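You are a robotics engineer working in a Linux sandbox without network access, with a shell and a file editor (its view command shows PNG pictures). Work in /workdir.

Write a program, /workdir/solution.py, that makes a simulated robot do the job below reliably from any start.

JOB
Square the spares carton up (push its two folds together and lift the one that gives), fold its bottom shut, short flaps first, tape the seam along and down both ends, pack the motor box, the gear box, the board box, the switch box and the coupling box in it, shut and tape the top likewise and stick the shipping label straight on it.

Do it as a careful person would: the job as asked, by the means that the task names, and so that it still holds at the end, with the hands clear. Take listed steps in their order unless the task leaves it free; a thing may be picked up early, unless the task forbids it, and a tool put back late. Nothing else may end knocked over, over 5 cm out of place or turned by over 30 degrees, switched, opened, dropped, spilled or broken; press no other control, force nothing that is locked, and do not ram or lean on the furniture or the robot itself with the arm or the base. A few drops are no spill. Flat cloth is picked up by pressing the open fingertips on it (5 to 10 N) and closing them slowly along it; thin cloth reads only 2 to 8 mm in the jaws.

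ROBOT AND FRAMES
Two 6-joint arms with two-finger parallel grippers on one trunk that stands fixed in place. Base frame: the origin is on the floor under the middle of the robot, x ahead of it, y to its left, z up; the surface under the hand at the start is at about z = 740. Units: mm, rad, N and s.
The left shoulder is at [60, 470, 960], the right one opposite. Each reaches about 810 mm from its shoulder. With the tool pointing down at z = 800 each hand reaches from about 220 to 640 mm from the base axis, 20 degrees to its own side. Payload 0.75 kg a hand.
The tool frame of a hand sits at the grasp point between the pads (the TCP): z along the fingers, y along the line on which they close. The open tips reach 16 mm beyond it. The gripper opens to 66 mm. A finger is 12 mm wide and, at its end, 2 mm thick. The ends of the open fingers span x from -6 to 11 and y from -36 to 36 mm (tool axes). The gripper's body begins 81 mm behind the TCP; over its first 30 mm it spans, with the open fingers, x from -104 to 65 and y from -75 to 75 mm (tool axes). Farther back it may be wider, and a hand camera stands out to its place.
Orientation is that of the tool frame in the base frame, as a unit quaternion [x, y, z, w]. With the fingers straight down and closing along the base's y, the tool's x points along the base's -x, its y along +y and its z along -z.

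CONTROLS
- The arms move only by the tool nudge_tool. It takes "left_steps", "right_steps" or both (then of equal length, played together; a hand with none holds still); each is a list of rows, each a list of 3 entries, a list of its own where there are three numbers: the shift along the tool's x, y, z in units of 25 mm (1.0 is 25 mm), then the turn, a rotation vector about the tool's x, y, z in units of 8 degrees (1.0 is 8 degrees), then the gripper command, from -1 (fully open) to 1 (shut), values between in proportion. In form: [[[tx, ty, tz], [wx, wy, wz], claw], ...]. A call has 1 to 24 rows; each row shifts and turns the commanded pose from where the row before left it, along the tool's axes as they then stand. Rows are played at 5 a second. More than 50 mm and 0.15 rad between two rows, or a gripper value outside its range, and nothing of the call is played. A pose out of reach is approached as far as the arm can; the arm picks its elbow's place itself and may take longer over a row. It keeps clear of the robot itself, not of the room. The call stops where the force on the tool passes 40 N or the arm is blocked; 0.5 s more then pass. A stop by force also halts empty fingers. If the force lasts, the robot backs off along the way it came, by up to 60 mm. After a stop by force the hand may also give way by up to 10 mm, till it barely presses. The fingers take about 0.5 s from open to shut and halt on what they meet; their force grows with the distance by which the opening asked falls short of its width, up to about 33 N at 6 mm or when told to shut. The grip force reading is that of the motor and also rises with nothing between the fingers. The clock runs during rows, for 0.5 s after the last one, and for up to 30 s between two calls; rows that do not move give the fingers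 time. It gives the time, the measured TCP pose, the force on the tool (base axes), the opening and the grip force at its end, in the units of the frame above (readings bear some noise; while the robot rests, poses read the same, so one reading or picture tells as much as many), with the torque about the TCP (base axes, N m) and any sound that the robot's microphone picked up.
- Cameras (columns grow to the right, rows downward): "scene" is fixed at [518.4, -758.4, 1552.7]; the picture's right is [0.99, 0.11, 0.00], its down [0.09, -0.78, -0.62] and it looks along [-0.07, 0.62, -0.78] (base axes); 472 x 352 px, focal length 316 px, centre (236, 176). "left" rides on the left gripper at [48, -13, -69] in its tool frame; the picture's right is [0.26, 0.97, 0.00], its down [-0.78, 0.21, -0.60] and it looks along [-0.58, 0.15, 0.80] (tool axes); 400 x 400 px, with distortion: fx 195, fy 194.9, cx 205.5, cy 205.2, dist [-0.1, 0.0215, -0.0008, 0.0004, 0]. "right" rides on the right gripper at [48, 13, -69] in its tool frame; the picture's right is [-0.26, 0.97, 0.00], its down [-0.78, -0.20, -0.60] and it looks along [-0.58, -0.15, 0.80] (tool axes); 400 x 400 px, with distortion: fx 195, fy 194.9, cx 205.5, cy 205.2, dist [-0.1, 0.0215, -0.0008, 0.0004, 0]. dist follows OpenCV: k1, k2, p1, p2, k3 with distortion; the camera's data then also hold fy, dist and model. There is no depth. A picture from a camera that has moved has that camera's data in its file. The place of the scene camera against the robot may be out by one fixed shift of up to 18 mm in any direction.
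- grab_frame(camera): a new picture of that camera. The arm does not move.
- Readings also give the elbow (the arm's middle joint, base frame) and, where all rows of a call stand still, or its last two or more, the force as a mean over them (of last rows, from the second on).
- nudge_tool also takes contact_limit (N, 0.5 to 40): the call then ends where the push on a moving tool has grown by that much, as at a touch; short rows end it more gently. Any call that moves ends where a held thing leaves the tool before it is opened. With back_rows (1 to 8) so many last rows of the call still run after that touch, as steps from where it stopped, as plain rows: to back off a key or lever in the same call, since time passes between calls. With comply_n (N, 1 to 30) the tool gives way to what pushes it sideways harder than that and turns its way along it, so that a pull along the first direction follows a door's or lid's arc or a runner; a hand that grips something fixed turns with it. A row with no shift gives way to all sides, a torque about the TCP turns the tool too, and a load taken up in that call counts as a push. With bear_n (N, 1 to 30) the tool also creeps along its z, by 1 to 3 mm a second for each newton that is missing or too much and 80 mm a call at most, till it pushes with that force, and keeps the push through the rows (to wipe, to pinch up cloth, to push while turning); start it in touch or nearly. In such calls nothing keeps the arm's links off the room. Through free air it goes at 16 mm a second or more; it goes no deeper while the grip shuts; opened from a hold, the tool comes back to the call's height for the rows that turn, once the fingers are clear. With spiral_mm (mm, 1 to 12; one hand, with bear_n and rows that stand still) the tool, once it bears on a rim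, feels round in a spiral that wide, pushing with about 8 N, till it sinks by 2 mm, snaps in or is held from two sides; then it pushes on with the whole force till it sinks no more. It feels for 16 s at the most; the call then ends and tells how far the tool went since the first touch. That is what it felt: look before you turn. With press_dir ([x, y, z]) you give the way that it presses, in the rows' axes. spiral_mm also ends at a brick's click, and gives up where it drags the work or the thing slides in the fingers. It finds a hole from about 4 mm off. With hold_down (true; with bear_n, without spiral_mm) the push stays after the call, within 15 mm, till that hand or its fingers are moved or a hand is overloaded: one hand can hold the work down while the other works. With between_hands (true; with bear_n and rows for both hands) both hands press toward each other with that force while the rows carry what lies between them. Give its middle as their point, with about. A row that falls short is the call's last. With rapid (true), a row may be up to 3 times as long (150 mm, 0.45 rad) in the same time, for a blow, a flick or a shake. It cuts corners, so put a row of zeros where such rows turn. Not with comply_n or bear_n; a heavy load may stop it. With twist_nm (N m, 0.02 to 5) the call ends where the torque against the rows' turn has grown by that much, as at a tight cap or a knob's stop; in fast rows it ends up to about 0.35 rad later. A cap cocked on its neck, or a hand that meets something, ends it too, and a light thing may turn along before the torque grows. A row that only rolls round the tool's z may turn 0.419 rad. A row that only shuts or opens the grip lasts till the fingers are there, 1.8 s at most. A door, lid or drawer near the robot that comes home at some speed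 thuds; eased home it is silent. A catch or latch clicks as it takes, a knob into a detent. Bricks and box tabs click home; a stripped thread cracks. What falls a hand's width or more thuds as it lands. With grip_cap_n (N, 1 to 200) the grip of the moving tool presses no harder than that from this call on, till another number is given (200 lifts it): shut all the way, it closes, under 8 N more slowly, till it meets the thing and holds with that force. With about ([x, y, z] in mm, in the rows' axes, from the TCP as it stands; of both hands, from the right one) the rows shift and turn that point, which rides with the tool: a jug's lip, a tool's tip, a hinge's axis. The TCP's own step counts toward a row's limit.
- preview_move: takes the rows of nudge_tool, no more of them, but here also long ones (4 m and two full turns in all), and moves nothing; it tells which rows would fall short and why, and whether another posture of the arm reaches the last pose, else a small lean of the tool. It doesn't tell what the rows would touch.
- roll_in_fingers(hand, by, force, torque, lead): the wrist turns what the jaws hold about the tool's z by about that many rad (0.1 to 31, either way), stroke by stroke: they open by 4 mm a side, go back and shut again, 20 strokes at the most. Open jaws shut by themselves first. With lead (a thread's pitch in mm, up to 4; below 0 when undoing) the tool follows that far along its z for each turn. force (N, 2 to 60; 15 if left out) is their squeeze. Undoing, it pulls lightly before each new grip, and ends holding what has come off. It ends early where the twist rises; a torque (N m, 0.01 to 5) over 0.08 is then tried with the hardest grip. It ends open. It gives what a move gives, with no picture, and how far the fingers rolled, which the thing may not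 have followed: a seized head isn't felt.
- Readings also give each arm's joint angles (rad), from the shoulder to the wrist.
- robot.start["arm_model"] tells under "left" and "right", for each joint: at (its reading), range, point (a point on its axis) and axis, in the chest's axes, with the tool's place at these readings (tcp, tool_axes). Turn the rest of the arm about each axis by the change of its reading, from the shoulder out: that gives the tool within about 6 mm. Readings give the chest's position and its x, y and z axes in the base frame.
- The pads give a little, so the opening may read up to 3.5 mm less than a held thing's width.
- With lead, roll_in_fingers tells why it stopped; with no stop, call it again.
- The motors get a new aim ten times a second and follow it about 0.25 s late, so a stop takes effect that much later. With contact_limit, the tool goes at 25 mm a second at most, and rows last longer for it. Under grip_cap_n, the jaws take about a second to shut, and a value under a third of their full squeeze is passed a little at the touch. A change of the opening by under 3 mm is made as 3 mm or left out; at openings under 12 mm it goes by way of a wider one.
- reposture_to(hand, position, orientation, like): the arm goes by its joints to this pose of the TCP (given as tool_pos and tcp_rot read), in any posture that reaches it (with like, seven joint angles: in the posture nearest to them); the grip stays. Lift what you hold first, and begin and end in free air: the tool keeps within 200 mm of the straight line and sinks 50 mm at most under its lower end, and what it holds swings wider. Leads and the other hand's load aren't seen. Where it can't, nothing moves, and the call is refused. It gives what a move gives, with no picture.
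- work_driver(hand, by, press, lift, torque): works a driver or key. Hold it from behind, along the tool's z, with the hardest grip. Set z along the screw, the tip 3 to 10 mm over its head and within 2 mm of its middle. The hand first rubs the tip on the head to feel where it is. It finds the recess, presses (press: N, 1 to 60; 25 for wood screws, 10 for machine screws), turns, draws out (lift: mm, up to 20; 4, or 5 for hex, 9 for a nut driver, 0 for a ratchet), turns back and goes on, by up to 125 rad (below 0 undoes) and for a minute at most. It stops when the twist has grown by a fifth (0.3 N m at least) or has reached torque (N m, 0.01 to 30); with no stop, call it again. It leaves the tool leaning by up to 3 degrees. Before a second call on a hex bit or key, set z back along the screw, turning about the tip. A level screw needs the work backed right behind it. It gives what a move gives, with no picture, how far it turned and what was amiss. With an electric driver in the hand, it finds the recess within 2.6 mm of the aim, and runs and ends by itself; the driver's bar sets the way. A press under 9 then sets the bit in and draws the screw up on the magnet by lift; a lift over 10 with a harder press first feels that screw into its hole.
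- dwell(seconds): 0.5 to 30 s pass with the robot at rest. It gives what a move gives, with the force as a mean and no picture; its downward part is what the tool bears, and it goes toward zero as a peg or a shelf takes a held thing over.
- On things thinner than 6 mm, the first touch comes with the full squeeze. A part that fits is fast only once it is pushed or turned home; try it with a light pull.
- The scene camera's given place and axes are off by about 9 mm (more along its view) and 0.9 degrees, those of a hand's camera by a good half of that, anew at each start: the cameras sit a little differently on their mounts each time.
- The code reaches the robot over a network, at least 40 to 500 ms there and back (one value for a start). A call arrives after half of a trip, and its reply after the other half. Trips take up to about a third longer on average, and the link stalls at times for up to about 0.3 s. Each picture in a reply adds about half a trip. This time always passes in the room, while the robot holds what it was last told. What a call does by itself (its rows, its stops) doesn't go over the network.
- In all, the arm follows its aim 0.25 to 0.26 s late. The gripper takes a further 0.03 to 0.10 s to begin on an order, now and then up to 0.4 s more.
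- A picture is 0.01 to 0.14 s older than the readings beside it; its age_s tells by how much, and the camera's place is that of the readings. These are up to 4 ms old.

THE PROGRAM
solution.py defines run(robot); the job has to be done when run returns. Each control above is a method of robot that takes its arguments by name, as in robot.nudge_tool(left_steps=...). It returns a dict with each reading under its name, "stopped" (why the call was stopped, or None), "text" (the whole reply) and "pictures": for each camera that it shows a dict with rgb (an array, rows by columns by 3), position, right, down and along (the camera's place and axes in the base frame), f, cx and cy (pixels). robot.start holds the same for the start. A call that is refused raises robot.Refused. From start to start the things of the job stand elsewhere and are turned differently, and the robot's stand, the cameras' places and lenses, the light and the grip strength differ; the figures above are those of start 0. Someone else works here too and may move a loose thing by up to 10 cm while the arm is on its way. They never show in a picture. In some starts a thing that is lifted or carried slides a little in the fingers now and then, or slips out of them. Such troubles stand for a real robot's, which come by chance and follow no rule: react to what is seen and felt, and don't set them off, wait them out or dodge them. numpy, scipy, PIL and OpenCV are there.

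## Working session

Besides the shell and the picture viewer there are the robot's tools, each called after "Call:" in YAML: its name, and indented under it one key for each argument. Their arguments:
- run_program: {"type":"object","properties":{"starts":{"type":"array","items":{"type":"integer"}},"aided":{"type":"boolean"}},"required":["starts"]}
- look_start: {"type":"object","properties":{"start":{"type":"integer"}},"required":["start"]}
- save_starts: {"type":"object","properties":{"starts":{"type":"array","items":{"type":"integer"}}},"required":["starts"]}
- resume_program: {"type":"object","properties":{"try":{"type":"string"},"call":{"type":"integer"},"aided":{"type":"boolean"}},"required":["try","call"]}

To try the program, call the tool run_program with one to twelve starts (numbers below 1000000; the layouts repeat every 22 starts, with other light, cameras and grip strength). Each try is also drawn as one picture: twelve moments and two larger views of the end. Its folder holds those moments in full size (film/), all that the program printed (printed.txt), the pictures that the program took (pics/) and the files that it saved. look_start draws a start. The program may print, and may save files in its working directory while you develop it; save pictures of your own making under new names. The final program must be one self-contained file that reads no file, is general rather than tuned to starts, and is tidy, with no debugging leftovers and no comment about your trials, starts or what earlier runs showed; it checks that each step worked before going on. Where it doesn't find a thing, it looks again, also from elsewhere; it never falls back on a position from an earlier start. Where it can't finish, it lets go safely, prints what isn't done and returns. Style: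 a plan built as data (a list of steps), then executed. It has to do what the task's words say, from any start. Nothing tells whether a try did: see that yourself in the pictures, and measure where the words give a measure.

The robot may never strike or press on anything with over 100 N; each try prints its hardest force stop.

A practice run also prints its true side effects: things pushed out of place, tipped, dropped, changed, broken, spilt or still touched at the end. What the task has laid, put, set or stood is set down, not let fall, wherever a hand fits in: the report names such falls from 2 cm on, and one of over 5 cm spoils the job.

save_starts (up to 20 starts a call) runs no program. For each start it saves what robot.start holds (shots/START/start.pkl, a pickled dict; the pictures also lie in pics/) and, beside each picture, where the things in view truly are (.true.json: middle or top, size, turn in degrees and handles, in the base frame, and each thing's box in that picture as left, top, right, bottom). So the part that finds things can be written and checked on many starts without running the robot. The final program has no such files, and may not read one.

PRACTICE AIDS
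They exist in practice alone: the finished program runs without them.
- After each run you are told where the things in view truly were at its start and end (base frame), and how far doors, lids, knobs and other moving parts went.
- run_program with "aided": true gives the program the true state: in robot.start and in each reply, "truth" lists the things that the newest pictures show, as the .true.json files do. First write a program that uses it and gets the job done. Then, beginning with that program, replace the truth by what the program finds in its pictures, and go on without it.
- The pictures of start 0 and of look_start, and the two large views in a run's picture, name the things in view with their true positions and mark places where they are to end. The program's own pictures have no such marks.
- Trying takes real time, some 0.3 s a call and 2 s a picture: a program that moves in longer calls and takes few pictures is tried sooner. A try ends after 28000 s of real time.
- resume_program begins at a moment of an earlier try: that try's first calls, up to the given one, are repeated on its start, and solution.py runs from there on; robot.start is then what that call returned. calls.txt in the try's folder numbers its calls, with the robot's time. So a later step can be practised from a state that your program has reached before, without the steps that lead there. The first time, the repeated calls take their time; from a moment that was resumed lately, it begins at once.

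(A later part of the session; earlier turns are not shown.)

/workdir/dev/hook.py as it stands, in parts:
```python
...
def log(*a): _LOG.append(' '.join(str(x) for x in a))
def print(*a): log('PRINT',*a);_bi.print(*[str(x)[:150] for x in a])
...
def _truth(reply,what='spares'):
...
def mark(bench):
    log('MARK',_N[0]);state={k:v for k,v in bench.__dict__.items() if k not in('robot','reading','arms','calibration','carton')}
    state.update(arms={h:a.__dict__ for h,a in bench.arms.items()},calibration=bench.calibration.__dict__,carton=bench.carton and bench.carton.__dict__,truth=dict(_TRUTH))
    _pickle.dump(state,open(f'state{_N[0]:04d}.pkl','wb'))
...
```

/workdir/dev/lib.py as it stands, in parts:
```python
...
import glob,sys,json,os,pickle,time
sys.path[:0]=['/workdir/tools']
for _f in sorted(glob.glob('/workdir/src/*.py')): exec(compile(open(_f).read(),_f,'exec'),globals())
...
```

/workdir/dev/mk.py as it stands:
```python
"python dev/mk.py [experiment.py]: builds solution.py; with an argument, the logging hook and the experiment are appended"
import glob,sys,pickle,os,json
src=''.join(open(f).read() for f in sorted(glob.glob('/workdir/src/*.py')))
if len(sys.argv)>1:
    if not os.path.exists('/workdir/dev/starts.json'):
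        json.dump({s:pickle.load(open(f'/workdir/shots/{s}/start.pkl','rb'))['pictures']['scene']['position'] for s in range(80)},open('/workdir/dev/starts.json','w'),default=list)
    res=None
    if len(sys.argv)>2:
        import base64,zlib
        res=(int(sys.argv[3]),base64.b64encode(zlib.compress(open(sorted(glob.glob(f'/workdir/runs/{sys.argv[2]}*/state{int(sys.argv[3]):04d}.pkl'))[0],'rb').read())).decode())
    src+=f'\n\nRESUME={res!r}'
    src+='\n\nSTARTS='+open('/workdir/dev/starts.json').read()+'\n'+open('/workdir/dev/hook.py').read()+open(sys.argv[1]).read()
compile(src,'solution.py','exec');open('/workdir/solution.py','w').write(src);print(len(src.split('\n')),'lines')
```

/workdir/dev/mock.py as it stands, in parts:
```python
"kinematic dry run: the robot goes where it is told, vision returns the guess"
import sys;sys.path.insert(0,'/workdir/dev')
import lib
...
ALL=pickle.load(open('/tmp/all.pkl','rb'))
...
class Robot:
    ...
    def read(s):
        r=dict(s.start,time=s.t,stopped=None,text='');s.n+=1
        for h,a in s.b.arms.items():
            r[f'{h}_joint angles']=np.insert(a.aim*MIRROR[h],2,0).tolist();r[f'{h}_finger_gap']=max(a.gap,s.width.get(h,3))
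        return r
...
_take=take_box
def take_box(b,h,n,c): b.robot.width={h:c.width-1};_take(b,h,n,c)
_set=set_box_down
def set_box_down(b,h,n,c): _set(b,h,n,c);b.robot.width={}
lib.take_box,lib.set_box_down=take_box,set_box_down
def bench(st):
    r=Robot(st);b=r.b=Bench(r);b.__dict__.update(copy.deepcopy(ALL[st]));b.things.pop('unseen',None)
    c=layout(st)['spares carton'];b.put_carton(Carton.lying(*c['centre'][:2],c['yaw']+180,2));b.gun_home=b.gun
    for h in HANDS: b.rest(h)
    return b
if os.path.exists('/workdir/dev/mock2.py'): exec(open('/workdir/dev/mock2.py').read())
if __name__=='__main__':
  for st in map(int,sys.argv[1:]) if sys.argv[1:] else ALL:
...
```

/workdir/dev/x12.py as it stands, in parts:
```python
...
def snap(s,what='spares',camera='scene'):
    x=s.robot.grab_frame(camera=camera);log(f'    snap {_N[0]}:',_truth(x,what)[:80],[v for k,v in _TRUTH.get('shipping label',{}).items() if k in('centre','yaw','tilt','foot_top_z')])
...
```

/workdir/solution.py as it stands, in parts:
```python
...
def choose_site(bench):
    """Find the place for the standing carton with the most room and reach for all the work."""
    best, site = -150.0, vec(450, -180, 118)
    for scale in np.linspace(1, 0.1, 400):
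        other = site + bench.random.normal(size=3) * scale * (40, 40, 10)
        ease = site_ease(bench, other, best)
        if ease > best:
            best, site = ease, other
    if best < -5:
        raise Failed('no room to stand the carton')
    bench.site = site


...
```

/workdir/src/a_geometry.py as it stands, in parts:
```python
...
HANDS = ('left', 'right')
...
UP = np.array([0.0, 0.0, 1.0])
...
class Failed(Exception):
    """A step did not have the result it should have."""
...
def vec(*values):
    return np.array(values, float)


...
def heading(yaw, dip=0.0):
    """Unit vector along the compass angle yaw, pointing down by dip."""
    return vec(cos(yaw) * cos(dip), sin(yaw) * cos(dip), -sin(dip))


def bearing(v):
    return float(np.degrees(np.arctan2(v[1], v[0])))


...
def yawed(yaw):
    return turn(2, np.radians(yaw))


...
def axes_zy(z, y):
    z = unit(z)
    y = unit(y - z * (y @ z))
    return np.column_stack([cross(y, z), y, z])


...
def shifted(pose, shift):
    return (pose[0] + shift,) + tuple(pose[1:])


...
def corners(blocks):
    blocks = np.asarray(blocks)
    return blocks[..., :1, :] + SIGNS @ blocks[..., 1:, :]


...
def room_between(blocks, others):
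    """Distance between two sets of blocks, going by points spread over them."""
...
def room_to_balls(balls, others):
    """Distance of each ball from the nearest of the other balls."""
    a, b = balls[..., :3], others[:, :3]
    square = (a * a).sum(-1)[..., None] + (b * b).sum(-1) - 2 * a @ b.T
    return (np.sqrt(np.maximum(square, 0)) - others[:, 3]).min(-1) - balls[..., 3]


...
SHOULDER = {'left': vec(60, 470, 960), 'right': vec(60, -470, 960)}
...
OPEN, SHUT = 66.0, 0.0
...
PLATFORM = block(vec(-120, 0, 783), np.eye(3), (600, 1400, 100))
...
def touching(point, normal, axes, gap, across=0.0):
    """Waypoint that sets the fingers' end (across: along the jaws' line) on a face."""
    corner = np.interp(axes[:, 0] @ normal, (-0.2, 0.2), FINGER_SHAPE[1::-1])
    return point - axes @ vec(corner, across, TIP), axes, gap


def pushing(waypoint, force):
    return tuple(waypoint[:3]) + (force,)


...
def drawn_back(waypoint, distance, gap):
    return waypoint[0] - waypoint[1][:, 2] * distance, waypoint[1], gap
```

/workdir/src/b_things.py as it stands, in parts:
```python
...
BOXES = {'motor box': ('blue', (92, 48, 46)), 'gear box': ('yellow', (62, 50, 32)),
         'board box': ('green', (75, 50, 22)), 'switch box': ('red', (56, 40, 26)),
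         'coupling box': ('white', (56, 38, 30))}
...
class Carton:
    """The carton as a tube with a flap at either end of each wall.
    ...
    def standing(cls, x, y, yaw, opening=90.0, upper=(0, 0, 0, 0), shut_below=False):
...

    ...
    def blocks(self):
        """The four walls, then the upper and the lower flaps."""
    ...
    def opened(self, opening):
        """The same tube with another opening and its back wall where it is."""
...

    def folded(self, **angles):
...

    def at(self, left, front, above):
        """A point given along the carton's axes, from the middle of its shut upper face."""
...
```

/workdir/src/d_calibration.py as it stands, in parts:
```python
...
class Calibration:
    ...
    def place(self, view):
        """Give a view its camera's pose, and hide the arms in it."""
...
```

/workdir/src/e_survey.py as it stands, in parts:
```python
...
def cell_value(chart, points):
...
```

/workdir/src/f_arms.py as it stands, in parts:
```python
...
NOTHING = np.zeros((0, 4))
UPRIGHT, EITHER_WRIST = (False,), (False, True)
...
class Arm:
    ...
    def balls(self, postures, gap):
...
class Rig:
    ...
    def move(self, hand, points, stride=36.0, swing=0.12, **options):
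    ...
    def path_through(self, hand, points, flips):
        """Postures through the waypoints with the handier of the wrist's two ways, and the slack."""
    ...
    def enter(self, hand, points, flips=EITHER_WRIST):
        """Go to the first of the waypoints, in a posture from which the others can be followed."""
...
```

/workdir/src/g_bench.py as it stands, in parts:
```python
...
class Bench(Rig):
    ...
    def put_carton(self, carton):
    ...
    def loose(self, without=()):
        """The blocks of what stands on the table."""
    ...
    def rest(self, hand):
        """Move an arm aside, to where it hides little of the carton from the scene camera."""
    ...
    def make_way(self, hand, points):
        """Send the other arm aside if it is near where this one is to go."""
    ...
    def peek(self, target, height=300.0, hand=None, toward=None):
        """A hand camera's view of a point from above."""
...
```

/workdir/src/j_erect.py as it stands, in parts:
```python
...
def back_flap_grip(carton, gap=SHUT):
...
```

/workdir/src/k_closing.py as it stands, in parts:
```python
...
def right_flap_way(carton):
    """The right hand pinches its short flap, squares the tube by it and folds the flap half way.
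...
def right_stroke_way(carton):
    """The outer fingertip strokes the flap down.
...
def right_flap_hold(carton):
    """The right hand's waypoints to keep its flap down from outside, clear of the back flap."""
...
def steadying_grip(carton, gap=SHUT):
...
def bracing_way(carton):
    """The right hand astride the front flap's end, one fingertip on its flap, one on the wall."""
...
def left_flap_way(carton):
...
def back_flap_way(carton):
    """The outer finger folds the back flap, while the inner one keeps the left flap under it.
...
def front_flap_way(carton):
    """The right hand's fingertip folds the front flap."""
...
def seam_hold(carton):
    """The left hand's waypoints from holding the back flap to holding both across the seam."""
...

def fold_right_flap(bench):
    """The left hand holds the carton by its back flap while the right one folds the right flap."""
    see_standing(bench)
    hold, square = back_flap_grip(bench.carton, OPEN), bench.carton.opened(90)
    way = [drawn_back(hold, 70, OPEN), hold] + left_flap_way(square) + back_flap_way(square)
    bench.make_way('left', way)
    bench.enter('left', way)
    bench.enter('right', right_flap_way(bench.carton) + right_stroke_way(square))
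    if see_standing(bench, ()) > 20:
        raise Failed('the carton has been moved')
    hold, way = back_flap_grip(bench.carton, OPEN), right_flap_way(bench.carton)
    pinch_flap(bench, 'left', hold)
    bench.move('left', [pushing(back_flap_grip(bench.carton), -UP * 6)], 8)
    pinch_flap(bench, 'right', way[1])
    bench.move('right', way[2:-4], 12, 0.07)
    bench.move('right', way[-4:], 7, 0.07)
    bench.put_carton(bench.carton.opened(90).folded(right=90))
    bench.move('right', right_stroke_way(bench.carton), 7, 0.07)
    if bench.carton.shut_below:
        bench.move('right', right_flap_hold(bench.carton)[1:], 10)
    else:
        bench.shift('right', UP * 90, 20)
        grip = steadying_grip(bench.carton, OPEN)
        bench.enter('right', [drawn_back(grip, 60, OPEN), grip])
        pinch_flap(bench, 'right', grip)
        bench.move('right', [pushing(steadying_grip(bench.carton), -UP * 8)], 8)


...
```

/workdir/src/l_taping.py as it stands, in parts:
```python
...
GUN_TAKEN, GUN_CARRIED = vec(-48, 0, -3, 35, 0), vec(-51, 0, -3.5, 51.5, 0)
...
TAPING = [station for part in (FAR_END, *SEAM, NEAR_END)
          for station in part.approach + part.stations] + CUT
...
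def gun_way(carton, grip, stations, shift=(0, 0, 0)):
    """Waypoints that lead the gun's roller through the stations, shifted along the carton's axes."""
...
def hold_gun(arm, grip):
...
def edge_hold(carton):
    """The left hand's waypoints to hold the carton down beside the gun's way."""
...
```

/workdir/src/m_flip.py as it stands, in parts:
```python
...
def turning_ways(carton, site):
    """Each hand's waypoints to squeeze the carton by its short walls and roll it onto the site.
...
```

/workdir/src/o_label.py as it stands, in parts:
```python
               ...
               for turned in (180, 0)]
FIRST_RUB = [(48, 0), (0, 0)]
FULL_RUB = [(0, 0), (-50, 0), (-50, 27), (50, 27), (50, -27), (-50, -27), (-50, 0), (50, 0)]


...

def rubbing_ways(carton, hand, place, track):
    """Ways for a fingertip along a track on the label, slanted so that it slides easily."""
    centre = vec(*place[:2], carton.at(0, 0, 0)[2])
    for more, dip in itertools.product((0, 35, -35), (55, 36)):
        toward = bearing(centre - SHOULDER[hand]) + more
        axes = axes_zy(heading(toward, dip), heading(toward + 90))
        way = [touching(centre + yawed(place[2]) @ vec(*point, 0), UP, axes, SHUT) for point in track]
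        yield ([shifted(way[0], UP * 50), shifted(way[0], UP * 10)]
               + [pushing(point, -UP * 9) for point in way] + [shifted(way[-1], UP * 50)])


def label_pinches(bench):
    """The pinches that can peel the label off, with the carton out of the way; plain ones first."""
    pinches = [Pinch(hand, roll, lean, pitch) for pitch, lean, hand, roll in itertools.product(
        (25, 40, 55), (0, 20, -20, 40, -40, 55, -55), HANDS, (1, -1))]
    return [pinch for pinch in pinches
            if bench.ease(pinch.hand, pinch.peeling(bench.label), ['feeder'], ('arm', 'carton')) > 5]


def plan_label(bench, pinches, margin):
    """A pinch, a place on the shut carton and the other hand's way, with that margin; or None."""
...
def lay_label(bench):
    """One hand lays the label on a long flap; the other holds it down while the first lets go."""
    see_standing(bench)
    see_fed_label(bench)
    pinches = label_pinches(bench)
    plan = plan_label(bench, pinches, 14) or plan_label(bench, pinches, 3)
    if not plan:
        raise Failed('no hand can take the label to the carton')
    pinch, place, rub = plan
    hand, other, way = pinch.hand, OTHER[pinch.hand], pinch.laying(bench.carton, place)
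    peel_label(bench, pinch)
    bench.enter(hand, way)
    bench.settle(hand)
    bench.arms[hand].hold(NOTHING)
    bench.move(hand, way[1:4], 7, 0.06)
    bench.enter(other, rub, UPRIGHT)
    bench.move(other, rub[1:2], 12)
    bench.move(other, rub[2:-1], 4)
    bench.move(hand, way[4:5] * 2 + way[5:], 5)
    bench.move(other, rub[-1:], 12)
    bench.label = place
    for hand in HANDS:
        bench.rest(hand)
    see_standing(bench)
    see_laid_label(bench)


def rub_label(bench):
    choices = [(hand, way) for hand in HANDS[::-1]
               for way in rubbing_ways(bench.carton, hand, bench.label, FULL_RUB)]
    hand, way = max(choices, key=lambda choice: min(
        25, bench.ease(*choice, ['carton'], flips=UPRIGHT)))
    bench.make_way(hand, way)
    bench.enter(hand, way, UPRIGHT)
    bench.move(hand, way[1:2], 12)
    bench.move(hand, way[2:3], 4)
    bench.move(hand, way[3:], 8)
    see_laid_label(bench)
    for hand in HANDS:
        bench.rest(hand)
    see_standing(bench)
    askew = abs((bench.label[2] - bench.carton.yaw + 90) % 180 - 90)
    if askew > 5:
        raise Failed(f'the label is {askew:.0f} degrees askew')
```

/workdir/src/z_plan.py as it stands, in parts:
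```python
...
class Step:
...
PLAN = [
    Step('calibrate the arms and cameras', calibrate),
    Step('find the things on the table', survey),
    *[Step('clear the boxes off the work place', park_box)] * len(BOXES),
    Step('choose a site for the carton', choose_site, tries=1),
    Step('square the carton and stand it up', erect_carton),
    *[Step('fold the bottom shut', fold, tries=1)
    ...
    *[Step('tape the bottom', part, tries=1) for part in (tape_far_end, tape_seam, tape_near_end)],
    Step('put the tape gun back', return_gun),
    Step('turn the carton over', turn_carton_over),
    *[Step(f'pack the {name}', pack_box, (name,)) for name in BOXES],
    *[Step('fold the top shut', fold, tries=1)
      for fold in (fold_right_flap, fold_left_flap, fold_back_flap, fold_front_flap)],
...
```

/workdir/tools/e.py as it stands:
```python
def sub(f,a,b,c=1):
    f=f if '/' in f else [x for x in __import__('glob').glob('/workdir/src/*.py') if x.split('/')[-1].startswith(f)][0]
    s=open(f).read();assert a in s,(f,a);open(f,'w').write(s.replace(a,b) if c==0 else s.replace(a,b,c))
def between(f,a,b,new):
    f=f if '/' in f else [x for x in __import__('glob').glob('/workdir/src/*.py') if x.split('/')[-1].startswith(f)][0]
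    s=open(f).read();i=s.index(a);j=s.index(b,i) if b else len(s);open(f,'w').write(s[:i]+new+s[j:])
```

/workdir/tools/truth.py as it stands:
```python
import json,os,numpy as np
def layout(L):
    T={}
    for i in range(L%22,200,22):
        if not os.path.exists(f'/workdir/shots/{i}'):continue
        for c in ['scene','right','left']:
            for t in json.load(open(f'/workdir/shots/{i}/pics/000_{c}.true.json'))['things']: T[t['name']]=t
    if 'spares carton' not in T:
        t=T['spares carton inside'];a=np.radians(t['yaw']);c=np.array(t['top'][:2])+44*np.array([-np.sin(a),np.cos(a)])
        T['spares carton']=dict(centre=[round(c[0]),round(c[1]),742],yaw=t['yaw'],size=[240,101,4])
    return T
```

Call:
resume_program:
  try: "093_start0"
  call: 358
  aided: true

```text
start 0: the program ran to its end; ended at 793 s after 97 calls; force stops 0; side effects: none; picture: runs/101_start0/film.png
truly, at the start (base frame, mm): spares carton middle [420.0, -255.0, 742.0], turned -71.0 degrees; motor box middle [376.0, -40.0, 763.0], turned -94.0 degrees; spares carton inside top [378.0, -269.0, 828.0], turned -71.0 degrees; gear box middle [441.0, 102.0, 756.0], turned 21.0 degrees; board box middle [501.0, -26.0, 751.0], turned -78.0 degrees; switch box middle [379.0, 196.0, 753.0], turned 48.0 degrees; coupling box middle [593.0, -156.0, 755.0], turned 106.0 degrees; shipping label middle [557.0, 163.0, 815.0], turned -75.0 degrees; spares carton left bottom flap middle [323.0, -251.0, 749.0], turned to 0.0 degrees (shut 90.0, open 0.0); spares carton left wall middle [408.0, -221.0, 749.0], turned to 2.0 degrees (shut 90.0, open 0.0); spares carton front bottom flap middle [331.0, -286.0, 742.0], turned to 0.0 degrees (shut 90.0, open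 0.0); spares carton left top flap middle [493.0, -192.0, 749.0], turned to 0.0 degrees (shut 90.0, open 0.0); spares carton front top flap middle [508.0, -223.0, 742.0], turned to 0.0 degrees (shut 90.0, open 0.0); spares carton back bottom flap middle [388.0, -446.0, 752.0], turned to 0.0 degrees (shut 90.0, open 0.0); spares carton back wall middle [476.0, -415.0, 752.0], turned to 178.0 degrees (shut 90.0, open 0.0); label feeder middle [582.0, 169.0, 777.0], turned -75.0 degrees
truly, at the end (base frame, mm): spares carton middle [520.0, -150.0, 793.0], turned -60.0 degrees; motor box middle [370.0, -794.0, 763.0], turned 134.0 degrees; spares carton inside top [445.0, -193.0, 748.0], turned -60.0 degrees; gear box middle [479.0, -904.0, 756.0], turned -46.0 degrees; board box middle [369.0, -915.0, 751.0], turned -145.0 degrees; switch box middle [642.0, -774.0, 753.0], turned -28.0 degrees; coupling box middle [492.0, -776.0, 755.0], turned 145.0 degrees; shipping label middle [481.0, -168.0, 740.0], turned 30.0 degrees; spares carton right top flap middle [507.0, -302.0, 883.0], turned to 0.2 degrees (shut 90.0, open 0.0); spares carton back top flap middle [374.0, -241.0, 886.0], turned to 3.0 degrees (shut 90.0, open 0.0); red tape gun middle [524.0, -642.0, 769.0], turned 14.0 degrees; spares carton right wall middle [507.0, -302.0, 793.0], turned to 87.7 degrees (shut 90.0, open 0.0); spares carton back wall middle [373.0, -242.0, 792.0], turned to 92.3 degrees (shut 90.0, open 0.0)
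truly, parts that move: spares carton left bottom flap turns from 90 (shut) to 0 (open) degrees: 0 at the start, 0 to 89.9 on the way, 89.7 at the end; spares carton left wall turns from 90 (shut) to 0 (open) degrees: 2 at the start, 2 to 87.8 on the way, 87.7 at the end; spares carton front bottom flap turns from 90 (shut) to 0 (open) degrees: 0 at the start, 0 to 90.1 on the way, 90 at the end; spares carton left top flap turns from 90 (shut) to 0 (open) degrees: 0 at the start, -1.1 to 0.2 on the way, 0.2 at the end; spares carton front top flap turns from 90 (shut) to 0 (open) degrees: 0 at the start, -3.9 to 1.8 on the way, 1.8 at the end; spares carton back bottom flap turns from 90 (shut) to 0 (open) degrees: 0 at the start, 0 to 90.2 on the way, 89.7 at the end; spares carton back wall turns from 90 (shut) to 0 (open) degrees: 178 at the start, 92.3 to 178 on the way, 92.3 at the end; spares carton right wall turns from 90 (shut) to 0 (open) degrees: 87.7 at the start, 87.7 to 87.8 on the way, 87.7 at the end
done
```

```bash
cd /workdir && dev/p 101 200
```

```text
/workdir/runs/101_start0
START -1
resumed; lags [array([-1.5,  1.7, -3.7]), array([ 1.3, -1.2, -1.2])]
== lay () call 358 t621
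  #359 see [ 460.9 -202.   125.    90. ] -> [ 461.2 -201.3  125.1   89.9] front [ 390.1 -251.4  877.5] | truth  [385, -250, 876] y-55.0 t90; rightB 90; rightW 88
#367 t639 settle:1160 peel_label:2450 | l lag(-1,-1,-1) r0 g33.9 F(0,0,0) est(0,0,1) rd7
#368 t641 peel_label:2451 | l lag(0,2,1) r0 g33.9 F(0,0,0) est(-1,1,0) rd10
    snap 369:  [385, -250, 876] y-55.0 t90; backB 90; backT 3; backW 92; frontB 90; leftW 88;  [[557.0, 163.0, 815.0], -75.0, 0, [814.0, 816.0]]
#370 t643 peel_label:2451 | l lag(1,2,3) r1 g33.9 F(0,0,0) est(0,0,0) rd11
    snap 371:  [385, -250, 876] y-55.0 t90; backB 90; backT 3; backW 92; frontB 90; leftW 88;  [[557.0, 163.0, 815.0], -75.0, 0, [814.0, 816.0]]
#372 t645 settle:1160 peel_label:2452 | l lag(2,1,0) r0 g33.9 F(0,0,0) est(-2,1,1) rd10
#373 t646 grip:1153 peel_label:2453 | l lag(4,1,3) r1 g0.0 F(0,0,0) est(-2,0,-2) rd11
#374 t648 peel_label:2454 | l lag(3,2,0) r0 g0.0 F(0,0,0) est(-2,0,0) rd13
    snap 375:  [385, -250, 876] y-55.0 t90; backB 90; backT 3; backW 92; frontB 90; leftW 88;  [[556.0, 164.0, 826.0], -75.0, 9, [815.0, 837.0]]
#376 t650 peel_label:2454 | l lag(0,0,-2) r1 g0.0 F(0,0,0) est(-1,0,0) rd6
    snap 377:  [385, -250, 876] y-55.0 t90; backB 90; backT 3; backW 92; frontB 90; leftW 88;  [[560.0, 163.0, 843.0], -75.0, 30, [815.0, 872.0]]
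#378 t653 peel_label:2454 | l lag(0,0,-3) r1 g0.0 F(0,0,0) est(-2,1,1) rd6
    snap 379:  [385, -250, 876] y-55.0 t90; backB 90; backT 3; backW 92; frontB 90; leftW 88;  [[555.0, 162.0, 871.0], -75.0, 49, [829.0, 912.0]]
#380 t655 peel_label:2454 | l lag(0,0,-1) r1 g0.0 F(0,0,0) est(0,0,1) rd11
    snap 381:  [385, -250, 876] y-55.0 t90; backB 90; backT 3; backW 92; frontB 90; leftW 88;  [[558.0, 163.0, 914.0], -75.0, 43, [878.0, 951.0]]
#383 t661 settle:1160 lay_label:2470 | l lag(0,0,-5) r1 g0.0 F(0,0,0) est(0,1,1) rd4
#384 t664 lay_label:2472 | l lag(0,0,-2) r1 g0.0 F(0,0,0) est(4,-6,1) rd5
    snap 385:  [385, -250, 876] y-55.0 t90; backB 90; backT 3; backW 92; frontB 90; leftW 88;  [[418.0, -222.0, 957.0], -145.0, 32, [929.0, 985.0]]
#386 t666 lay_label:2472 | l lag(0,1,-3) r1 g0.0 F(0,0,0) est(0,0,0) rd18
    snap 387:  [385, -250, 876] y-55.0 t90; backB 90; backT 3; backW 92; frontB 90; leftW 88;  [[420.0, -226.0, 947.0], -145.0, 18, [929.0, 965.0]]
#388 t668 lay_label:2472 | l lag(0,0,-1) r0 g0.0 F(0,0,0) est(0,1,0) rd19
    snap 389:  [385, -250, 876] y-55.0 t90; backB 90; backW 92; frontB 90; leftW 88; rightB 90 [[420.0, -225.0, 940.0], -145.0, 1, [929.0, 952.0]]
#391 t673 lay_label:2474 | r lag(0,0,-1) r0 g0.0 F(0,0,0) est(-1,-1,1) rd4
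    snap 392:  [385, -250, 876] y-55.0 t90; backB 90; backW 92; frontB 90; leftW 88; rightB 90 [[420.0, -225.0, 940.0], -145.0, 0, [929.0, 952.0]]
#393 t675 lay_label:2475 | r lag(1,1,1) r1 g0.0 F(0,0,-9) est(-1,-1,-9) rd19
    snap 394:  [388, -249, 876] y-55.0 t90; backB 90; backT 3; backW 92; frontB 90; leftW 88;  [[423.0, -224.0, 940.0], -145.0, 0, [929.0, 952.0]]
#395 t679 lay_label:2475 | r lag(13,-18,1) r2 g0.0 F(0,0,-9) est(-1,7,-12) rd17
    snap 396:  [387, -249, 876] y-55.0 t90; backB 90; backT 2; backW 92; frontB 90; leftW 88;  [[422.0, -225.0, 940.0], -145.0, 0, [929.0, 952.0]]
#397 t681 lay_label:2476 | l lag(1,1,-4) r1 g16.0 F(0,0,0) est(1,-2,1) rd20
    snap 398:  [386, -249, 876] y-55.0 t90; backB 90; backT 2; backW 92; frontB 90; leftW 88;  [[420.0, -222.0, 935.0], -145.0, 0, [929.0, 942.0]]
#399 t683 lay_label:2476 | l lag(2,2,-5) r1 g16.0 F(0,0,0) est(1,-1,2) rd18
    snap 400:  [386, -249, 876] y-55.0 t90; backB 90; backT 2; backW 92; frontB 90; leftW 88;  [[420.0, -222.0, 936.0], -145.0, 0, [929.0, 943.0]]
#401 t685 lay_label:2476 | l lag(2,3,-7) r1 g16.0 F(0,0,0) est(-1,2,1) rd20
    snap 402:  [386, -249, 876] y-55.0 t90; backB 90; backT 2; backW 92; frontB 90; leftW 88;  [[419.0, -221.0, 929.0], -145.0, 0, [929.0, 929.0]]
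#403 t688 lay_label:2476 | l lag(0,3,-7) r1 g16.0 F(0,0,0) est(0,1,1) rd18
    snap 404:  [386, -249, 876] y-55.0 t90; backB 90; backT 2; backW 92; frontB 90; leftW 88;  [[419.0, -221.0, 929.0], -145.0, 0, [929.0, 929.0]]
#405 t690 lay_label:2477 | r lag(-1,2,-2) r1 g0.0 F(0,0,0) est(-1,-2,1) rd5
    snap 406:  [384, -248, 876] y-55.0 t90; backB 90; backT 2; backW 92; frontB 90; leftW 88;  [[417.0, -221.0, 929.0], -145.0, 0, [929.0, 929.0]]
  #411 see [ 461.2 -201.3  125.1   90. ] -> [ 459.8 -199.5  125.    90. ] front [ 388.6 -249.4  877.5] | truth  [384, -248, 876] y-55.0 t90; backB 90; frontB 90; rightB 90; rightW 88
  #414 label [ 426.  -226.   305.1] -> [ 418.8 -219.4  305.5] truth [417.0, -221.0, 929.0] -55.0 [929.0, 929.0]
   cpu 1 site [ 452.6 -194.1  119.6]
MARK 414
== rub () call 414 t705
#416 t710 rub_label:2492 | r lag(0,2,-2) r0 g0.0 F(0,0,0) est(-2,-2,2) rd4
#417 t712 rub_label:2493 | r lag(1,1,1) r0 g0.0 F(0,0,-9) est(0,0,-9) rd21
#418 t718 rub_label:2494 | r lag(-13,24,1) r3 g0.0 F(0,0,-9) est(3,-8,-9) rd21
#419 t724 rub_label:2494 | r lag(12,-14,1) r2 g0.0 F(0,0,-9) est(-5,4,-9) rd20
#420 t728 rub_label:2494 | r lag(1,-1,-2) r0 g0.0 F(0,0,0) est(-2,-1,2) rd6
  #423 label [ 418.8 -219.4  305.5] -> [ 438.9 -232.7  304.6] truth [437.0, -234.0, 929.0] -56.0 [929.0, 929.0]
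  #425 see [ 459.8 -199.5  125.    90. ] -> [ 479.8 -213.   124.1   90. ] front [ 407.7 -261.7  877.5] | truth  [403, -261, 876] y-56.0 t90; backB 90; frontB 90; leftB 90; rightB 90; rightW 88
   cpu 0 site [ 452.6 -194.1  119.6]
MARK 425
== s () call 425 t735
   cpu 0 site [ 450. -195.  122.]
MARK 425
== flip () call 425 t735
  #427 see [ 479.8 -213.   124.1   90. ] -> [ 479.8 -212.9  124.    90. ] front [ 407.7 -261.6  877.5] | truth  [403, -261, 876] y-56.0 t90; backB 90; backW 92; frontB 90; leftB 90; leftW 88; rightB 9
#431 t746 settle:1160 turn_carton_over:2267 | l lag(0,-1,0) r1 g59.9 F(0,0,0) est(1,0,0) rd3
#433 t752 settle:1160 turn_carton_over:2267 | r lag(-1,0,-3) r0 g0.0 F(0,0,0) est(0,0,0) rd11
  #434 see [ 479.8 -212.9  124.    90. ] -> [ 480.5 -215.   124.4   90. ] front [ 408.7 -264.1  877.5] | truth  [403, -261, 876] y-56.0 t90; backB 90; backT 4; backW 92; frontB 90; leftB 90; leftW 88;
#435 t754 go:2273 | l lag(0,1,0) r0 g59.9 F(0,0,0) est(2,-2,-1) rd11 | r lag(0,1,0) r0 g0.0 F(0,0,0) est(0,0,0) rd17
    snap 436:  [403, -261, 876] y-56.0 t90; backB 90; backT 4; backW 92; frontB 90; leftB 90;  [[437.0, -234.0, 929.0], -146.0, 0, [929.0, 929.0]]
#437 t757 go:2273 | l lag(-6,-2,0) r1 g60.2 F(6,-9,0) est(9,-11,-1) rd30 | r lag(-1,-1,2) r0 g0.0 F(-6,9,0) est(-6,10,-1) rd27
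    snap 438:  [401, -266, 878] y-55.0 t90; backB 90; backT 3; backW 92; frontB 90; frontT 2;  [[434.0, -238.0, 930.0], -145.0, 1, [929.0, 931.0]]
#439 t760 go:2273 | l lag(-6,-2,-4) r1 g60.2 F(6,-9,0) est(6,-7,0) rd9 | r lag(-1,-1,0) r0 g0.0 F(-6,9,0) est(-6,10,-1) rd23
    snap 440:  [401, -266, 944] y-55.0 t90; backB 90; backT 3; backW 92; frontB 90; frontT 2;  [[433.0, -238.0, 997.0], -145.0, 1, [995.0, 998.0]]
#441 t765 go:2273 | l lag(0,1,-3) r1 g60.2 F(6,-9,0) est(4,-5,1) rd9 | r lag(-3,-3,2) r0 g0.0 F(-6,9,0) est(-4,11,-1) rd24
    snap 442:  [410, -245, 859] y-57.0 t30; backB 90; backT 3; backW 92; frontB 90; leftB 90;  [[387.0, -253.0, 922.0], -145.0, 60, [887.0, 956.0]]
#443 t769 go:2273 | l lag(5,3,2) r1 g60.2 F(6,-9,0) est(6,-10,-1) rd6 | r lag(-4,-4,-2) r0 g0.0 F(-6,9,0) est(-4,11,0) rd24
    snap 444:  [473, -191, 832] y-59.0 t30; backB 90; backT 3; backW 92; frontB 90; frontT 2;  [[414.0, -222.0, 844.0], 29.0, 119, [810.0, 878.0]]
#445 t774 go:2273 | l lag(3,3,-1) r1 g60.2 F(6,-9,0) est(5,-8,1) rd9 | r lag(-4,-3,-1) r0 g0.0 F(-6,9,0) est(-4,11,-1) rd23
    snap 446:  [521, -153, 892] y-61.0 t90; backB 90; backT 3; backW 92; frontB 90; frontT 2;  [[482.0, -172.0, 840.0], 29.0, 178, [837.0, 842.0]]
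#447 t778 go:2273 | l lag(2,0,9) r1 g60.2 F(6,-9,0) est(5,-8,-1) rd29 | r lag(-2,-4,0) r0 g0.0 F(-6,9,0) est(-6,11,-1) rd12
    snap 448:  [521, -153, 793] y-60.0 t90; backB 90; backT 3; backW 92; frontB 90; frontT 2;  [[482.0, -171.0, 740.0], 30.0, 180, [740.0, 741.0]]
#449 t782 go:2273 | l lag(2,2,-1) r0 g59.9 F(0,0,0) est(0,0,0) rd12 | r lag(-1,2,-2) r0 g0.0 F(0,0,0) est(-1,-1,0) rd12
    snap 450:  [520, -150, 793] y-60.0 t90; backB 90; backT 3; backW 92; frontB 90; frontT 2;  [[481.0, -168.0, 740.0], 30.0, 180, [740.0, 741.0]]
  #455 see [ 450. -195.  122.   90.] -> [ 448.1 -194.5  119.7   90. ] front [ 372.5 -237.6  791.5] | truth  [520, -150, 793] y-60.0 t90; backT 3; backW 92; rightW 88
   cpu 1 site [ 450. -195.  122.]
MARK 455
PRINT done
```

```bash
cd /workdir && python - <<'E'
import sys;sys.path.insert(0,'/workdir/tools')
from e import *
sub('o',"""FIRST_RUB = [(48, 0), (0, 0)]
FULL_RUB = [(0, 0), (-50, 0), (-50, 27), (50, 27), (50, -27), (-50, -27), (-50, 0), (50, 0)]
""","""FIRST_DABS = [(48, 0), (32, 0), (16, 0), (2, 0)]
ALL_DABS = [(along * sense, aside) for aside, sense in ((0, -1), (26, 1), (-26, -1))
            for along in np.linspace(-49, 49, 8)]
""")
s=open('/workdir/src/o_label.py').read()
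a=s.index('def rubbing_ways');b=s.index('def label_pinches')
s=s[:a]+'''def dabbing_ways(carton, hand, place, dabs):
    """Ways for a fingertip to press on points of the label, one after the other."""
    centre = vec(*place[:2], carton.at(0, 0, 0)[2])
    for more, dip in itertools.product((0, 35, -35), (55, 36)):
        toward = bearing(centre - SHOULDER[hand]) + more
        axes, way = axes_zy(heading(toward, dip), heading(toward + 90)), []
        for dab in dabs:
            point = touching(centre + yawed(place[2]) @ vec(*dab, 0), UP, axes, SHUT)
            way += [shifted(point, UP * 9)] + [pushing(point, -UP * 9)] * 2 + [shifted(point, UP * 9)]
        yield [shifted(way[0], UP * 40)] + way + [shifted(way[-1], UP * 40)]


'''+s[b:]
s=s.replace('rubbing_ways','dabbing_ways').replace('FIRST_RUB','FIRST_DABS').replace('FULL_RUB','ALL_DABS')
s=s.replace("""            for rub in dabbing_ways(carton, other, place, FIRST_DABS):
                path, slack = bench.path_through(other, rub, UPRIGHT)
                if (slack > margin and bench.ease(other, rub, ['carton'], flips=UPRIGHT) > margin
                        and room_to_balls(bench.arms[other].balls(path, SHUT), balls).min() > 18):
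                    return pinch, place, rub
""","""            for dabs in dabbing_ways(carton, other, place, FIRST_DABS):
                bounds = dabs[:3:2] + dabs[-3::2]
                if bench.ease(other, bounds, ['carton'], flips=UPRIGHT) > margin:
                    path = bench.path_through(other, bounds, UPRIGHT)[0]
                    if room_to_balls(bench.arms[other].balls(path, SHUT), balls).min() > 18:
                        return pinch, place, dabs
""")
s=s.replace("pinch, place, rub = plan","pinch, place, dabs = plan")
s=s.replace("""    bench.enter(other, rub, UPRIGHT)
    bench.move(other, rub[1:2], 12)
    bench.move(other, rub[2:-1], 4)
    bench.move(hand, way[4:5] * 2 + way[5:], 5)
    bench.move(other, rub[-1:], 12)
""","""    bench.enter(other, dabs, UPRIGHT)
    bench.move(other, dabs[1:-2], 7)
    bench.move(hand, way[4:5] * 2 + way[5:], 5)
    bench.move(other, dabs[-2:], 10)
""")
s=s.replace("def rub_label","def press_label").replace("""    bench.move(hand, way[1:2], 12)
    bench.move(hand, way[2:3], 4)
    bench.move(hand, way[3:], 8)
""","""    bench.move(hand, way[1:], 9)
""")
s=s.replace("pitch, lean, hand, roll in itertools.product(\n        (25, 40, 55), (0, 20, -20, 40, -40, 55, -55), HANDS, (1, -1))]","pitch, lean, hand, roll in itertools.product(\n        (25, 40, 55), (0, 20, -20, 40, -40, 55, -55), HANDS, (-1, 1))]")
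open('/workdir/src/o_label.py','w').write(s)
sub('k','''def fold_right_flap(bench):''','''def left_closing_way(carton):
    """All that the left hand does, without leaving the carton, till the seam is taped."""
    hold, square = back_flap_grip(carton, OPEN), carton.opened(90)
    return ([drawn_back(hold, 70, OPEN), hold] + left_flap_way(square) + back_flap_way(square)
            + seam_hold(square) + edge_hold(square))


def right_closing_way(carton):
    square = carton.opened(90)
    return right_flap_way(carton) + right_stroke_way(square) + right_flap_hold(square)


def fold_right_flap(bench):''')
sub('k','''    hold, square = back_flap_grip(bench.carton, OPEN), bench.carton.opened(90)
    way = [drawn_back(hold, 70, OPEN), hold] + left_flap_way(square) + back_flap_way(square)
    bench.make_way('left', way)
    bench.enter('left', way)
    bench.enter('right', right_flap_way(bench.carton) + right_stroke_way(square))
''','''    bench.make_way('left', left_closing_way(bench.carton))
    bench.enter('left', left_closing_way(bench.carton))
    bench.enter('right', right_closing_way(bench.carton))
''')
sub('z',"    Step('choose a site for the carton', choose_site, tries=1),","    Step('choose a site for the open tube', choose_site, (False,), tries=1),")
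sub('z',"    Step('turn the carton over', turn_carton_over),","    Step('choose a site for packing', choose_site, (True,), tries=1),\n    Step('turn the carton over', turn_carton_over),")
sub('z',"""    Step('put the tape gun back', return_gun),
]""","""    Step('put the tape gun back', return_gun),
    Step('lay the label on', lay_label),
    Step('press the label down', press_label, tries=2),
]""")
E
cat > src/y_site.py <<'E'


# ------------------------------------------------ steps: choosing the site

def site_jobs(bench, carton):
    """The work at a site, the likeliest to fail first: hand, waypoints and what they may touch."""
    site = (*carton.centre[:2], carton.yaw)
    yield 'right', gun_way(carton, GUN_CARRIED, TAPING), ('table', 'gun')
    yield 'left', left_closing_way(carton), ('table',)
    yield 'right', right_closing_way(carton.opened(90 if carton.shut_below else 54)), ('table',)
    yield 'right', front_flap_way(carton), ('table',)
    if not carton.shut_below:
        yield 'right', bracing_way(carton), ()
        yield 'right', [drawn_back(steadying_grip(carton), 60, OPEN), steadying_grip(carton)], ()
    for hand, way in turning_ways(bench.carton if carton.shut_below else carton, site).items():
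        yield hand, way if carton.shut_below else way[:4], ()


def site_ease(bench, carton, floor):
    """The margin by which the carton can be worked on where it stands; floor cuts it short."""
    obstacles, skewed = bench.loose(['carton']) + [PLATFORM], 90 if carton.shut_below else 52
    ease = min(cell_value(bench.depth, corners(carton.blocks()[:4]).reshape(-1, 3)).min() + 10,
               room_between(carton.blocks(), obstacles) - 15,
               room_between(carton.opened(skewed).blocks(), obstacles))
    for hand, way, ignored in site_jobs(bench, carton):
        if ease <= floor:
            break
        if 'gun' in ignored:
            hold_gun(bench.arms[hand], GUN_CARRIED)
        ease = min(ease, bench.ease(hand, way, (), ('arm', 'carton', *ignored),
                                    UPRIGHT if 'gun' in ignored else EITHER_WRIST))
        bench.arms[hand].hold(NOTHING)
    return ease


def label_ease(bench, carton, pinches, ease, floor):
    """What is left of a site's margin when the label has to be put on there too."""
    trial = copy.copy(bench)
    trial.things = dict(bench.things)
    trial.put_carton(replace(carton, upper=(90,) * 4))
    for margin, worth in ((15, np.inf), (9, 14), (4, 8)):
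        if min(ease, worth) > floor and plan_label(trial, pinches, margin):
            return min(ease, worth)
    return ease - 40


def choose_site(bench, shut_below):
    """Find the place for the standing carton with the most room and reach for all the work."""
    best, site, pinches = -150.0, vec(450, -190, 120), label_pinches(bench)
    for scale in np.linspace(1, 0.1, 400):
        other = site + bench.random.normal(size=3) * scale * (40, 40, 10)
        carton = Carton.standing(*other, shut_below=shut_below)
        ease = site_ease(bench, carton, best)
        if shut_below and ease > max(best, 0):
            ease = max(label_ease(bench, carton, pinches, ease, best), ease / 100)
        if ease > best:
            best, site = ease, other
    if best < -5:
        raise Failed('no room to stand the carton')
    bench.site = site
E
cat > /tmp/t57.py <<'E'
import sys;sys.path.insert(0,'/workdir/dev')
from mock import *
def jobs(b,c):
    o=[]
    for h,w,ig in site_jobs(b,c):
        if 'gun' in ig: hold_gun(b.arms[h],GUN_CARRIED)
        o.append('%s%.0f/%.0f'%(h[0],b.ease(h,w,(),('arm','carton',*ig),UPRIGHT if 'gun' in ig else EITHER_WRIST),b.path_through(h,w,UPRIGHT if 'gun' in ig else EITHER_WRIST)[1]));b.arms[h].hold(NOTHING)
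    ob=b.loose(['carton'])
    return ' '.join(o)+' table %.0f room %.0f plat %.0f'%(cell_value(b.depth,corners(c.blocks()[:4]).reshape(-1,3)).min(),room_between(c.blocks(),ob),room_between(c.blocks(),[PLATFORM]))
if __name__=='__main__':
  for st in map(int,sys.argv[1:]) if sys.argv[1:] else ALL:
    b=bench(st)
    for n in BOXES: b.things.pop(n)
    for sb in(False,True):
        t=time.time()
        try: choose_site(b,sb)
        except Failed as e: print(st,sb,e);break
        c=Carton.standing(*b.site,shut_below=sb);print(st,sb,b.site,'ease %.0f'%site_ease(b,c,-999),jobs(b,c),'t%.0f'%(time.time()-t))
        b.put_carton(c.folded(left=90,right=90,front=90,back=90))
    P=label_pinches(b);print('     ',next(((m,*p[:2]) for m in(15,9,4) for p in [plan_label(b,P,m)] if p),None))
E
python /tmp/t57.py
```

```text
0 False [ 458.  -189.7  128.3] ease 16 r27/27 l19/19 r36/36 r115/142 r65/65 r90/90 l16/50 r18/18 table 9 room 108 plat 134 t5
0 True [ 458.4 -200.5  124.3] ease 16 r16/22 l16/16 r61/61 r113/116 l16/52 r16/16 table 12 room 110 plat 137 t5
      (15, Pinch(hand='left', roll=1, lean=-20, pitch=25), array([ 422.9, -224.7,  304.3]))
2 False [ 458.  -189.7  128.3] ease 16 r27/27 l19/19 r36/36 r115/142 r65/65 r90/90 l16/50 r18/18 table 9 room 153 plat 134 t6
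2 True [ 458.4 -200.5  124.3] ease 16 r16/22 l16/16 r61/61 r113/116 l16/52 r16/16 table 12 room 155 plat 137 t6
      (15, Pinch(hand='left', roll=1, lean=20, pitch=25), array([ 493.9, -176.2,  304.3]))
5 False [ 431.1 -195.   125.9] ease 16 r18/18 l27/27 r48/48 r116/143 r79/79 r106/106 l16/45 r43/43 table 36 room 131 plat 109 t8
5 True [ 458.8 -202.6  123.6] ease 16 r17/19 l16/16 r61/61 r113/114 l16/52 r18/18 table 67 room 106 plat 138 t5
      (15, Pinch(hand='left', roll=1, lean=20, pitch=25), array([ 494.6, -178.8,  303.6]))
10 False [ 431.1 -195.   125.9] ease 16 r18/18 l27/27 r48/48 r116/143 r79/79 r106/106 l16/45 r43/43 table 39 room 71 plat 109 t7
10 True [ 417.9 -231.4  121.8] ease 12 r14/38 l12/12 r49/49 r91/107 l12/49 r24/41 table 29 room 104 plat 99 t22
      (9, Pinch(hand='right', roll=1, lean=0, pitch=40), array([ 360.3, -220. ,  121.8]))
12 False [ 419.5 -209.8  124.4] ease 16 r23/23 l20/20 r43/43 r117/143 r81/81 r109/109 l16/44 r52/52 table 18 room 39 plat 98 t5
12 True [ 429.  -220.7  120.4] ease 14 r14/20 l14/14 r53/53 r102/102 l16/52 r24/41 table 32 room 33 plat 112 t5
      (9, Pinch(hand='left', roll=1, lean=-40, pitch=25), array([ 371.7, -208. ,  300.4]))
15 False [ 431.1 -195.   125.9] ease 16 r18/18 l27/27 r48/48 r116/143 r79/79 r106/106 l16/45 r43/43 table 49 room 97 plat 109 t8
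15 True [ 458.8 -202.6  123.6] ease 16 r17/19 l16/16 r52/61 r113/114 l16/52 r18/18 table 78 room 72 plat 138 t5
      (15, Pinch(hand='left', roll=1, lean=-20, pitch=25), array([ 423. , -226.3,  303.6]))
16 False [ 494.4 -185.2  125.3] ease -3 r-1/-1 l-1/-1 r13/13 r114/141 r68/68 r66/66 l16/44 r2/2 table -13 room 163 plat 172 t5
16 True [ 492.5 -198.5  122.3] ease -2 r-2/-2 l-2/-2 r58/58 r112/119 l16/44 r-0/-0 table -12 room 153 plat 173 t5
      (9, Pinch(hand='left', roll=1, lean=-40, pitch=25), array([ 434.8, -187.7,  302.3]))
21 False [ 431.1 -195.   125.9] ease 16 r18/18 l27/27 r48/48 r116/143 r79/79 r106/106 l16/45 r43/43 table 39 room 81 plat 109 t7
21 True [ 444.1 -216.6  126.1] ease 14 r14/48 l15/15 r52/52 r114/122 l15/48 r17/17 table 52 room 83 plat 122 t18
      (9, Pinch(hand='right', roll=1, lean=0, pitch=55), array([ 385.8, -209.6,  126.1]))
```

```bash
cd /workdir && python - <<'E'
import sys;sys.path.insert(0,'/workdir/tools')
from e import *
sub('y',"yield hand, way if carton.shut_below else way[:4], ()","yield hand, way if carton.shut_below else way[:4], ('table',)")
sub('y',".reshape(-1, 3)).min() + 10,",".reshape(-1, 3)).min() + 38,")
sub('z',"Step('square the carton and stand it up', erect_carton),","Step('square the carton and stand it up', erect_carton, tries=5),")
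s=open('/workdir/dev/mock.py').read()
s=s.replace("def take_box(b,h,n,c)","def take_box(b,h,n,c)").replace("""_set=set_box_down
def set_box_down(b,h,n,c): _set(b,h,n,c);b.robot.width={}
lib.take_box,lib.set_box_down=take_box,set_box_down
""","""lib.take_box=take_box
_carry=carry_box
def carry_box(b,*a): _carry(b,*a);b.robot.width={}
lib.carry_box=carry_box
def _lg(b): b.robot.width={'right':21};return 0
lib.see_lying_gun=_lg;lib.see_held_gun=lambda b:hold_gun(b.arms['right'],b.gun_grip)
_ret=return_gun
def return_gun(b): _ret(b);b.robot.width={}
for _s in PLAN:
    if _s.action is _ret: _s.action=return_gun
lib.see_fed_label=lib.see_laid_label=lambda b:None
""").replace("stopped=None,text='')","stopped=None,text='',heard='rip rip')")
open('/workdir/dev/mock.py','w').write(s)
E
cat dev/mock2.py 2>/dev/null; (python dev/mock.py 0 2 5 10 > /tmp/m1.txt 2>&1 & python dev/mock.py 12 15 16 21 > /tmp/m2.txt 2>&1; wait; cat /tmp/m1.txt /tmp/m2.txt | cut -c1-700)
```

```text
   command 58 off right
   command 60 off right
0 park_ 24/0 park_ 31/0 park_ 30/0 park_ 34/1 park_ 54/1 choos 0/7 erect 68/2 fold_ 42/0 fold_ 9/0 fold_ 23/0 fold_ 15/0 take_ 14/0 tape_ 19/0 tape_ 47/0 tape_ 21/0 retur 25/0 choos 0/8 turn_ 58/0 pack_ 29/0 pack_ 32/0 pack_ 32/0 pack_ 30/0 pack_ 30/0 fold_ 33/0 fold_ 9/0 fold_ 17/0 fold_ 16/0 take_ 14/0 tape_ 19/0 tape_ 47/0 tape_ 21/0 retur 24/0 lay_l 60/0 press 49/0 | total 983 calls 393 rep 6
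2 park_ 23/0 park_ 32/0 park_ 35/0 park_ 53/0 park_ 49/1 choos 0/8 erect 53/0 fold_ 42/0 fold_ 9/0 fold_ 23/0 fold_ 15/0 take_ 14/0 tape_ 19/0 tape_ 47/0 tape_ 21/0 retur 25/0 choos 0/6 turn_ 58/0 pack_ 29/0 pack_ 29/0 pack_ 31/0 pack_ 29/0 pack_ 30/0 fold_ 32/0 fold_ 9/0 fold_ 17/0 fold_ 16/0 take_ 14/0 tape_ 19/0 tape_ 47/0 tape_ 21/0 retur 24/0 lay_l 58/0 press 53/0 | total 983 calls 397 rep 4
5 park_ 23/0 park_ 30/0 park_ 32/0 park_ 52/0 park_ 53/0 choos 0/9 erect 66/1 fold_ 42/0 fold_ 9/0 fold_ 23/0 fold_ 15/0 take_ 14/0 tape_ 20/0 tape_ 47/0 tape_ 21/0 retur 24/0 choos 0/8 turn_ 60/0 pack_ 29/0 pack_ 31/0 pack_ 30/0 pack_ 32/0 pack_ 34/0 fold_ 32/0 fold_ 9/0 fold_ 17/0 fold_ 16/0 take_ 14/0 tape_ 19/0 tape_ 47/0 tape_ 21/0 retur 24/0 lay_l 57/0 press 49/0 | total 997 calls 406 rep 4
   command 57 off right
10 park_ 24/0 park_ 31/0 park_ 31/1 park_ 32/0 park_ 33/0 choos 0/8 erect 69/2 fold_ 42/0 fold_ 9/0 fold_ 23/0 fold_ 15/0 take_ 14/0 tape_ 19/0 tape_ 47/0 tape_ 21/0 retur 24/0 choos 0/28 turn_ 63/0 pack_ 30/0 pack_ 31/0 pack_ 33/0 pack_ 33/0 pack_ 31/0 fold_ 31/0 fold_ 9/0 fold_ 17/0 fold_ 16/0 take_ 14/0 tape_ 19/0 tape_ 47/0 tape_ 21/0 retur 24/0 lay_l 60/1 press 50/0 | total 967 calls 386 rep 6
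   command 57 off left
12 park_ 22/0 park_ 24/0 park_ 28/1 park_ 34/1 park_ 54/1 choos 0/8 erect 75/19 fold_ 41/0 fold_ 9/0 fold_ 23/0 fold_ 15/0 take_ 14/0 tape_ 19/0 tape_ 47/0 tape_ 21/0 retur 24/0 choos 0/6 turn_ 59/0 pack_ 33/0 pack_ 33/0 pack_ 35/0 pack_ 30/0 pack_ 31/0 fold_ 32/0 fold_ 9/0 fold_ 17/0 fold_ 16/0 take_ 13/0 tape_ 19/0 tape_ 47/0 tape_ 21/0 retur 24/0 lay_l 61/1 press 49/0 | total 988 calls 400 rep 6
   command 56 off left
15 park_ 25/0 park_ 38/0 park_ 56/0 park_ 54/0 park_ 54/0 choos 0/10 erect 72/4 fold_ 42/0 fold_ 9/0 fold_ 23/0 fold_ 15/0 take_ 14/0 tape_ 20/0 tape_ 47/0 tape_ 21/0 retur 24/0 choos 0/10 turn_ 59/0 pack_ 29/0 pack_ 30/0 pack_ 33/0 pack_ 29/0 pack_ 33/0 fold_ 32/0 fold_ 9/0 fold_ 17/0 fold_ 16/0 take_ 14/0 tape_ 19/0 tape_ 47/0 tape_ 21/0 retur 24/0 lay_l 62/0 press 49/0 | total 1044 calls 426 rep 6
   command 59 off right
   command 65 off right
   command 56 off left
16 park_ 26/0 park_ 32/0 park_ 28/0 park_ 49/0 park_ 50/0 choos 0/5 erect 57/1 fold_ 43/0 fold_ 9/0 fold_ 23/0 fold_ 15/0 take_ 14/0 tape_ 19/0 tape_ 47/0 tape_ 21/0 retur 25/0 choos 0/9 turn_ 56/0 pack_ 28/0 pack_ 32/0 pack_ 32/0 pack_ 31/0 pack_ 31/0 fold_ 33/0 fold_ 9/0 fold_ 17/0 fold_ 16/0 take_ 14/0 tape_ 19/0 tape_ 47/0 tape_ 21/0 retur 24/0 lay_l 61/1 press 51/0 | total 985 calls 403 rep 6
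   command 58 off right
   command 60 off right
21 park_ 22/0 park_ 27/0 park_ 28/0 park_ 28/0 park_ 32/0 choos 0/9 erect 99/3 fold_ 44/0 fold_ 9/0 fold_ 23/0 fold_ 15/0 take_ 14/0 tape_ 18/0 tape_ 47/0 tape_ 21/0 retur 24/0 choos 0/29 turn_ 59/0 pack_ 29/0 pack_ 32/0 pack_ 34/0 pack_ 31/0 pack_ 30/0 fold_ 34/0 fold_ 9/0 fold_ 17/0 fold_ 16/0 take_ 14/0 tape_ 19/0 tape_ 47/0 tape_ 21/0 retur 24/0 lay_l 60/1 press 53/0 | total 989 calls 389 rep 6
```

```bash
cd /workdir && df -h . | tail -1; du -sh runs; ls -d runs/*start16; cat > dev/x13.py <<'E'
_perform1=perform
def perform(bench,step):
    n=bench.heard.count('rip');ok=_perform1(bench,step)
    if step.action.__name__.startswith('tape'): log('   RIPS',bench.heard.count('rip')-n,'aside',bench.gun_aside,'grip',bench.gun_grip)
    if not ok or step.action.__name__ not in('park_box','choose_site','pack_box'): snap(bench)
    if step.action.__name__ in('pack_box','park_box'): log('   boxes',_truth(bench.robot.last,' box'))
    if ok and step.action is return_gun:
        try:
            c=bench.carton;bench.peek(c.at(100,0,0),150,'left',c.axes[:,0]);log('   TAPEPIC',_N[0]);bench.rest('left');mark(bench)
        except Failed as e: log('no tape pic',e)
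    return ok
_sl=see_laid_label
def see_laid_label(b):
    g=b.label;_sl(b);t=_TRUTH.get('shipping label');t and log(f'  #{_N[0]} label',g,'->',b.label,'truth',t['centre'],t['yaw']+90,t['foot_top_z'])
_lay=plan_label
def plan_label(b,P,m):
    p=_lay(b,P,m)
    if b is _B[0]: log('   plan_label',m,p and p[:2])
    return p
E
python dev/mk.py dev/x13.py
```

```text
/dev/vda        252G  3.7G   78G   5% /
1.9G	runs
runs/063_start16
runs/064_start16
runs/066_start16
2770 lines
```

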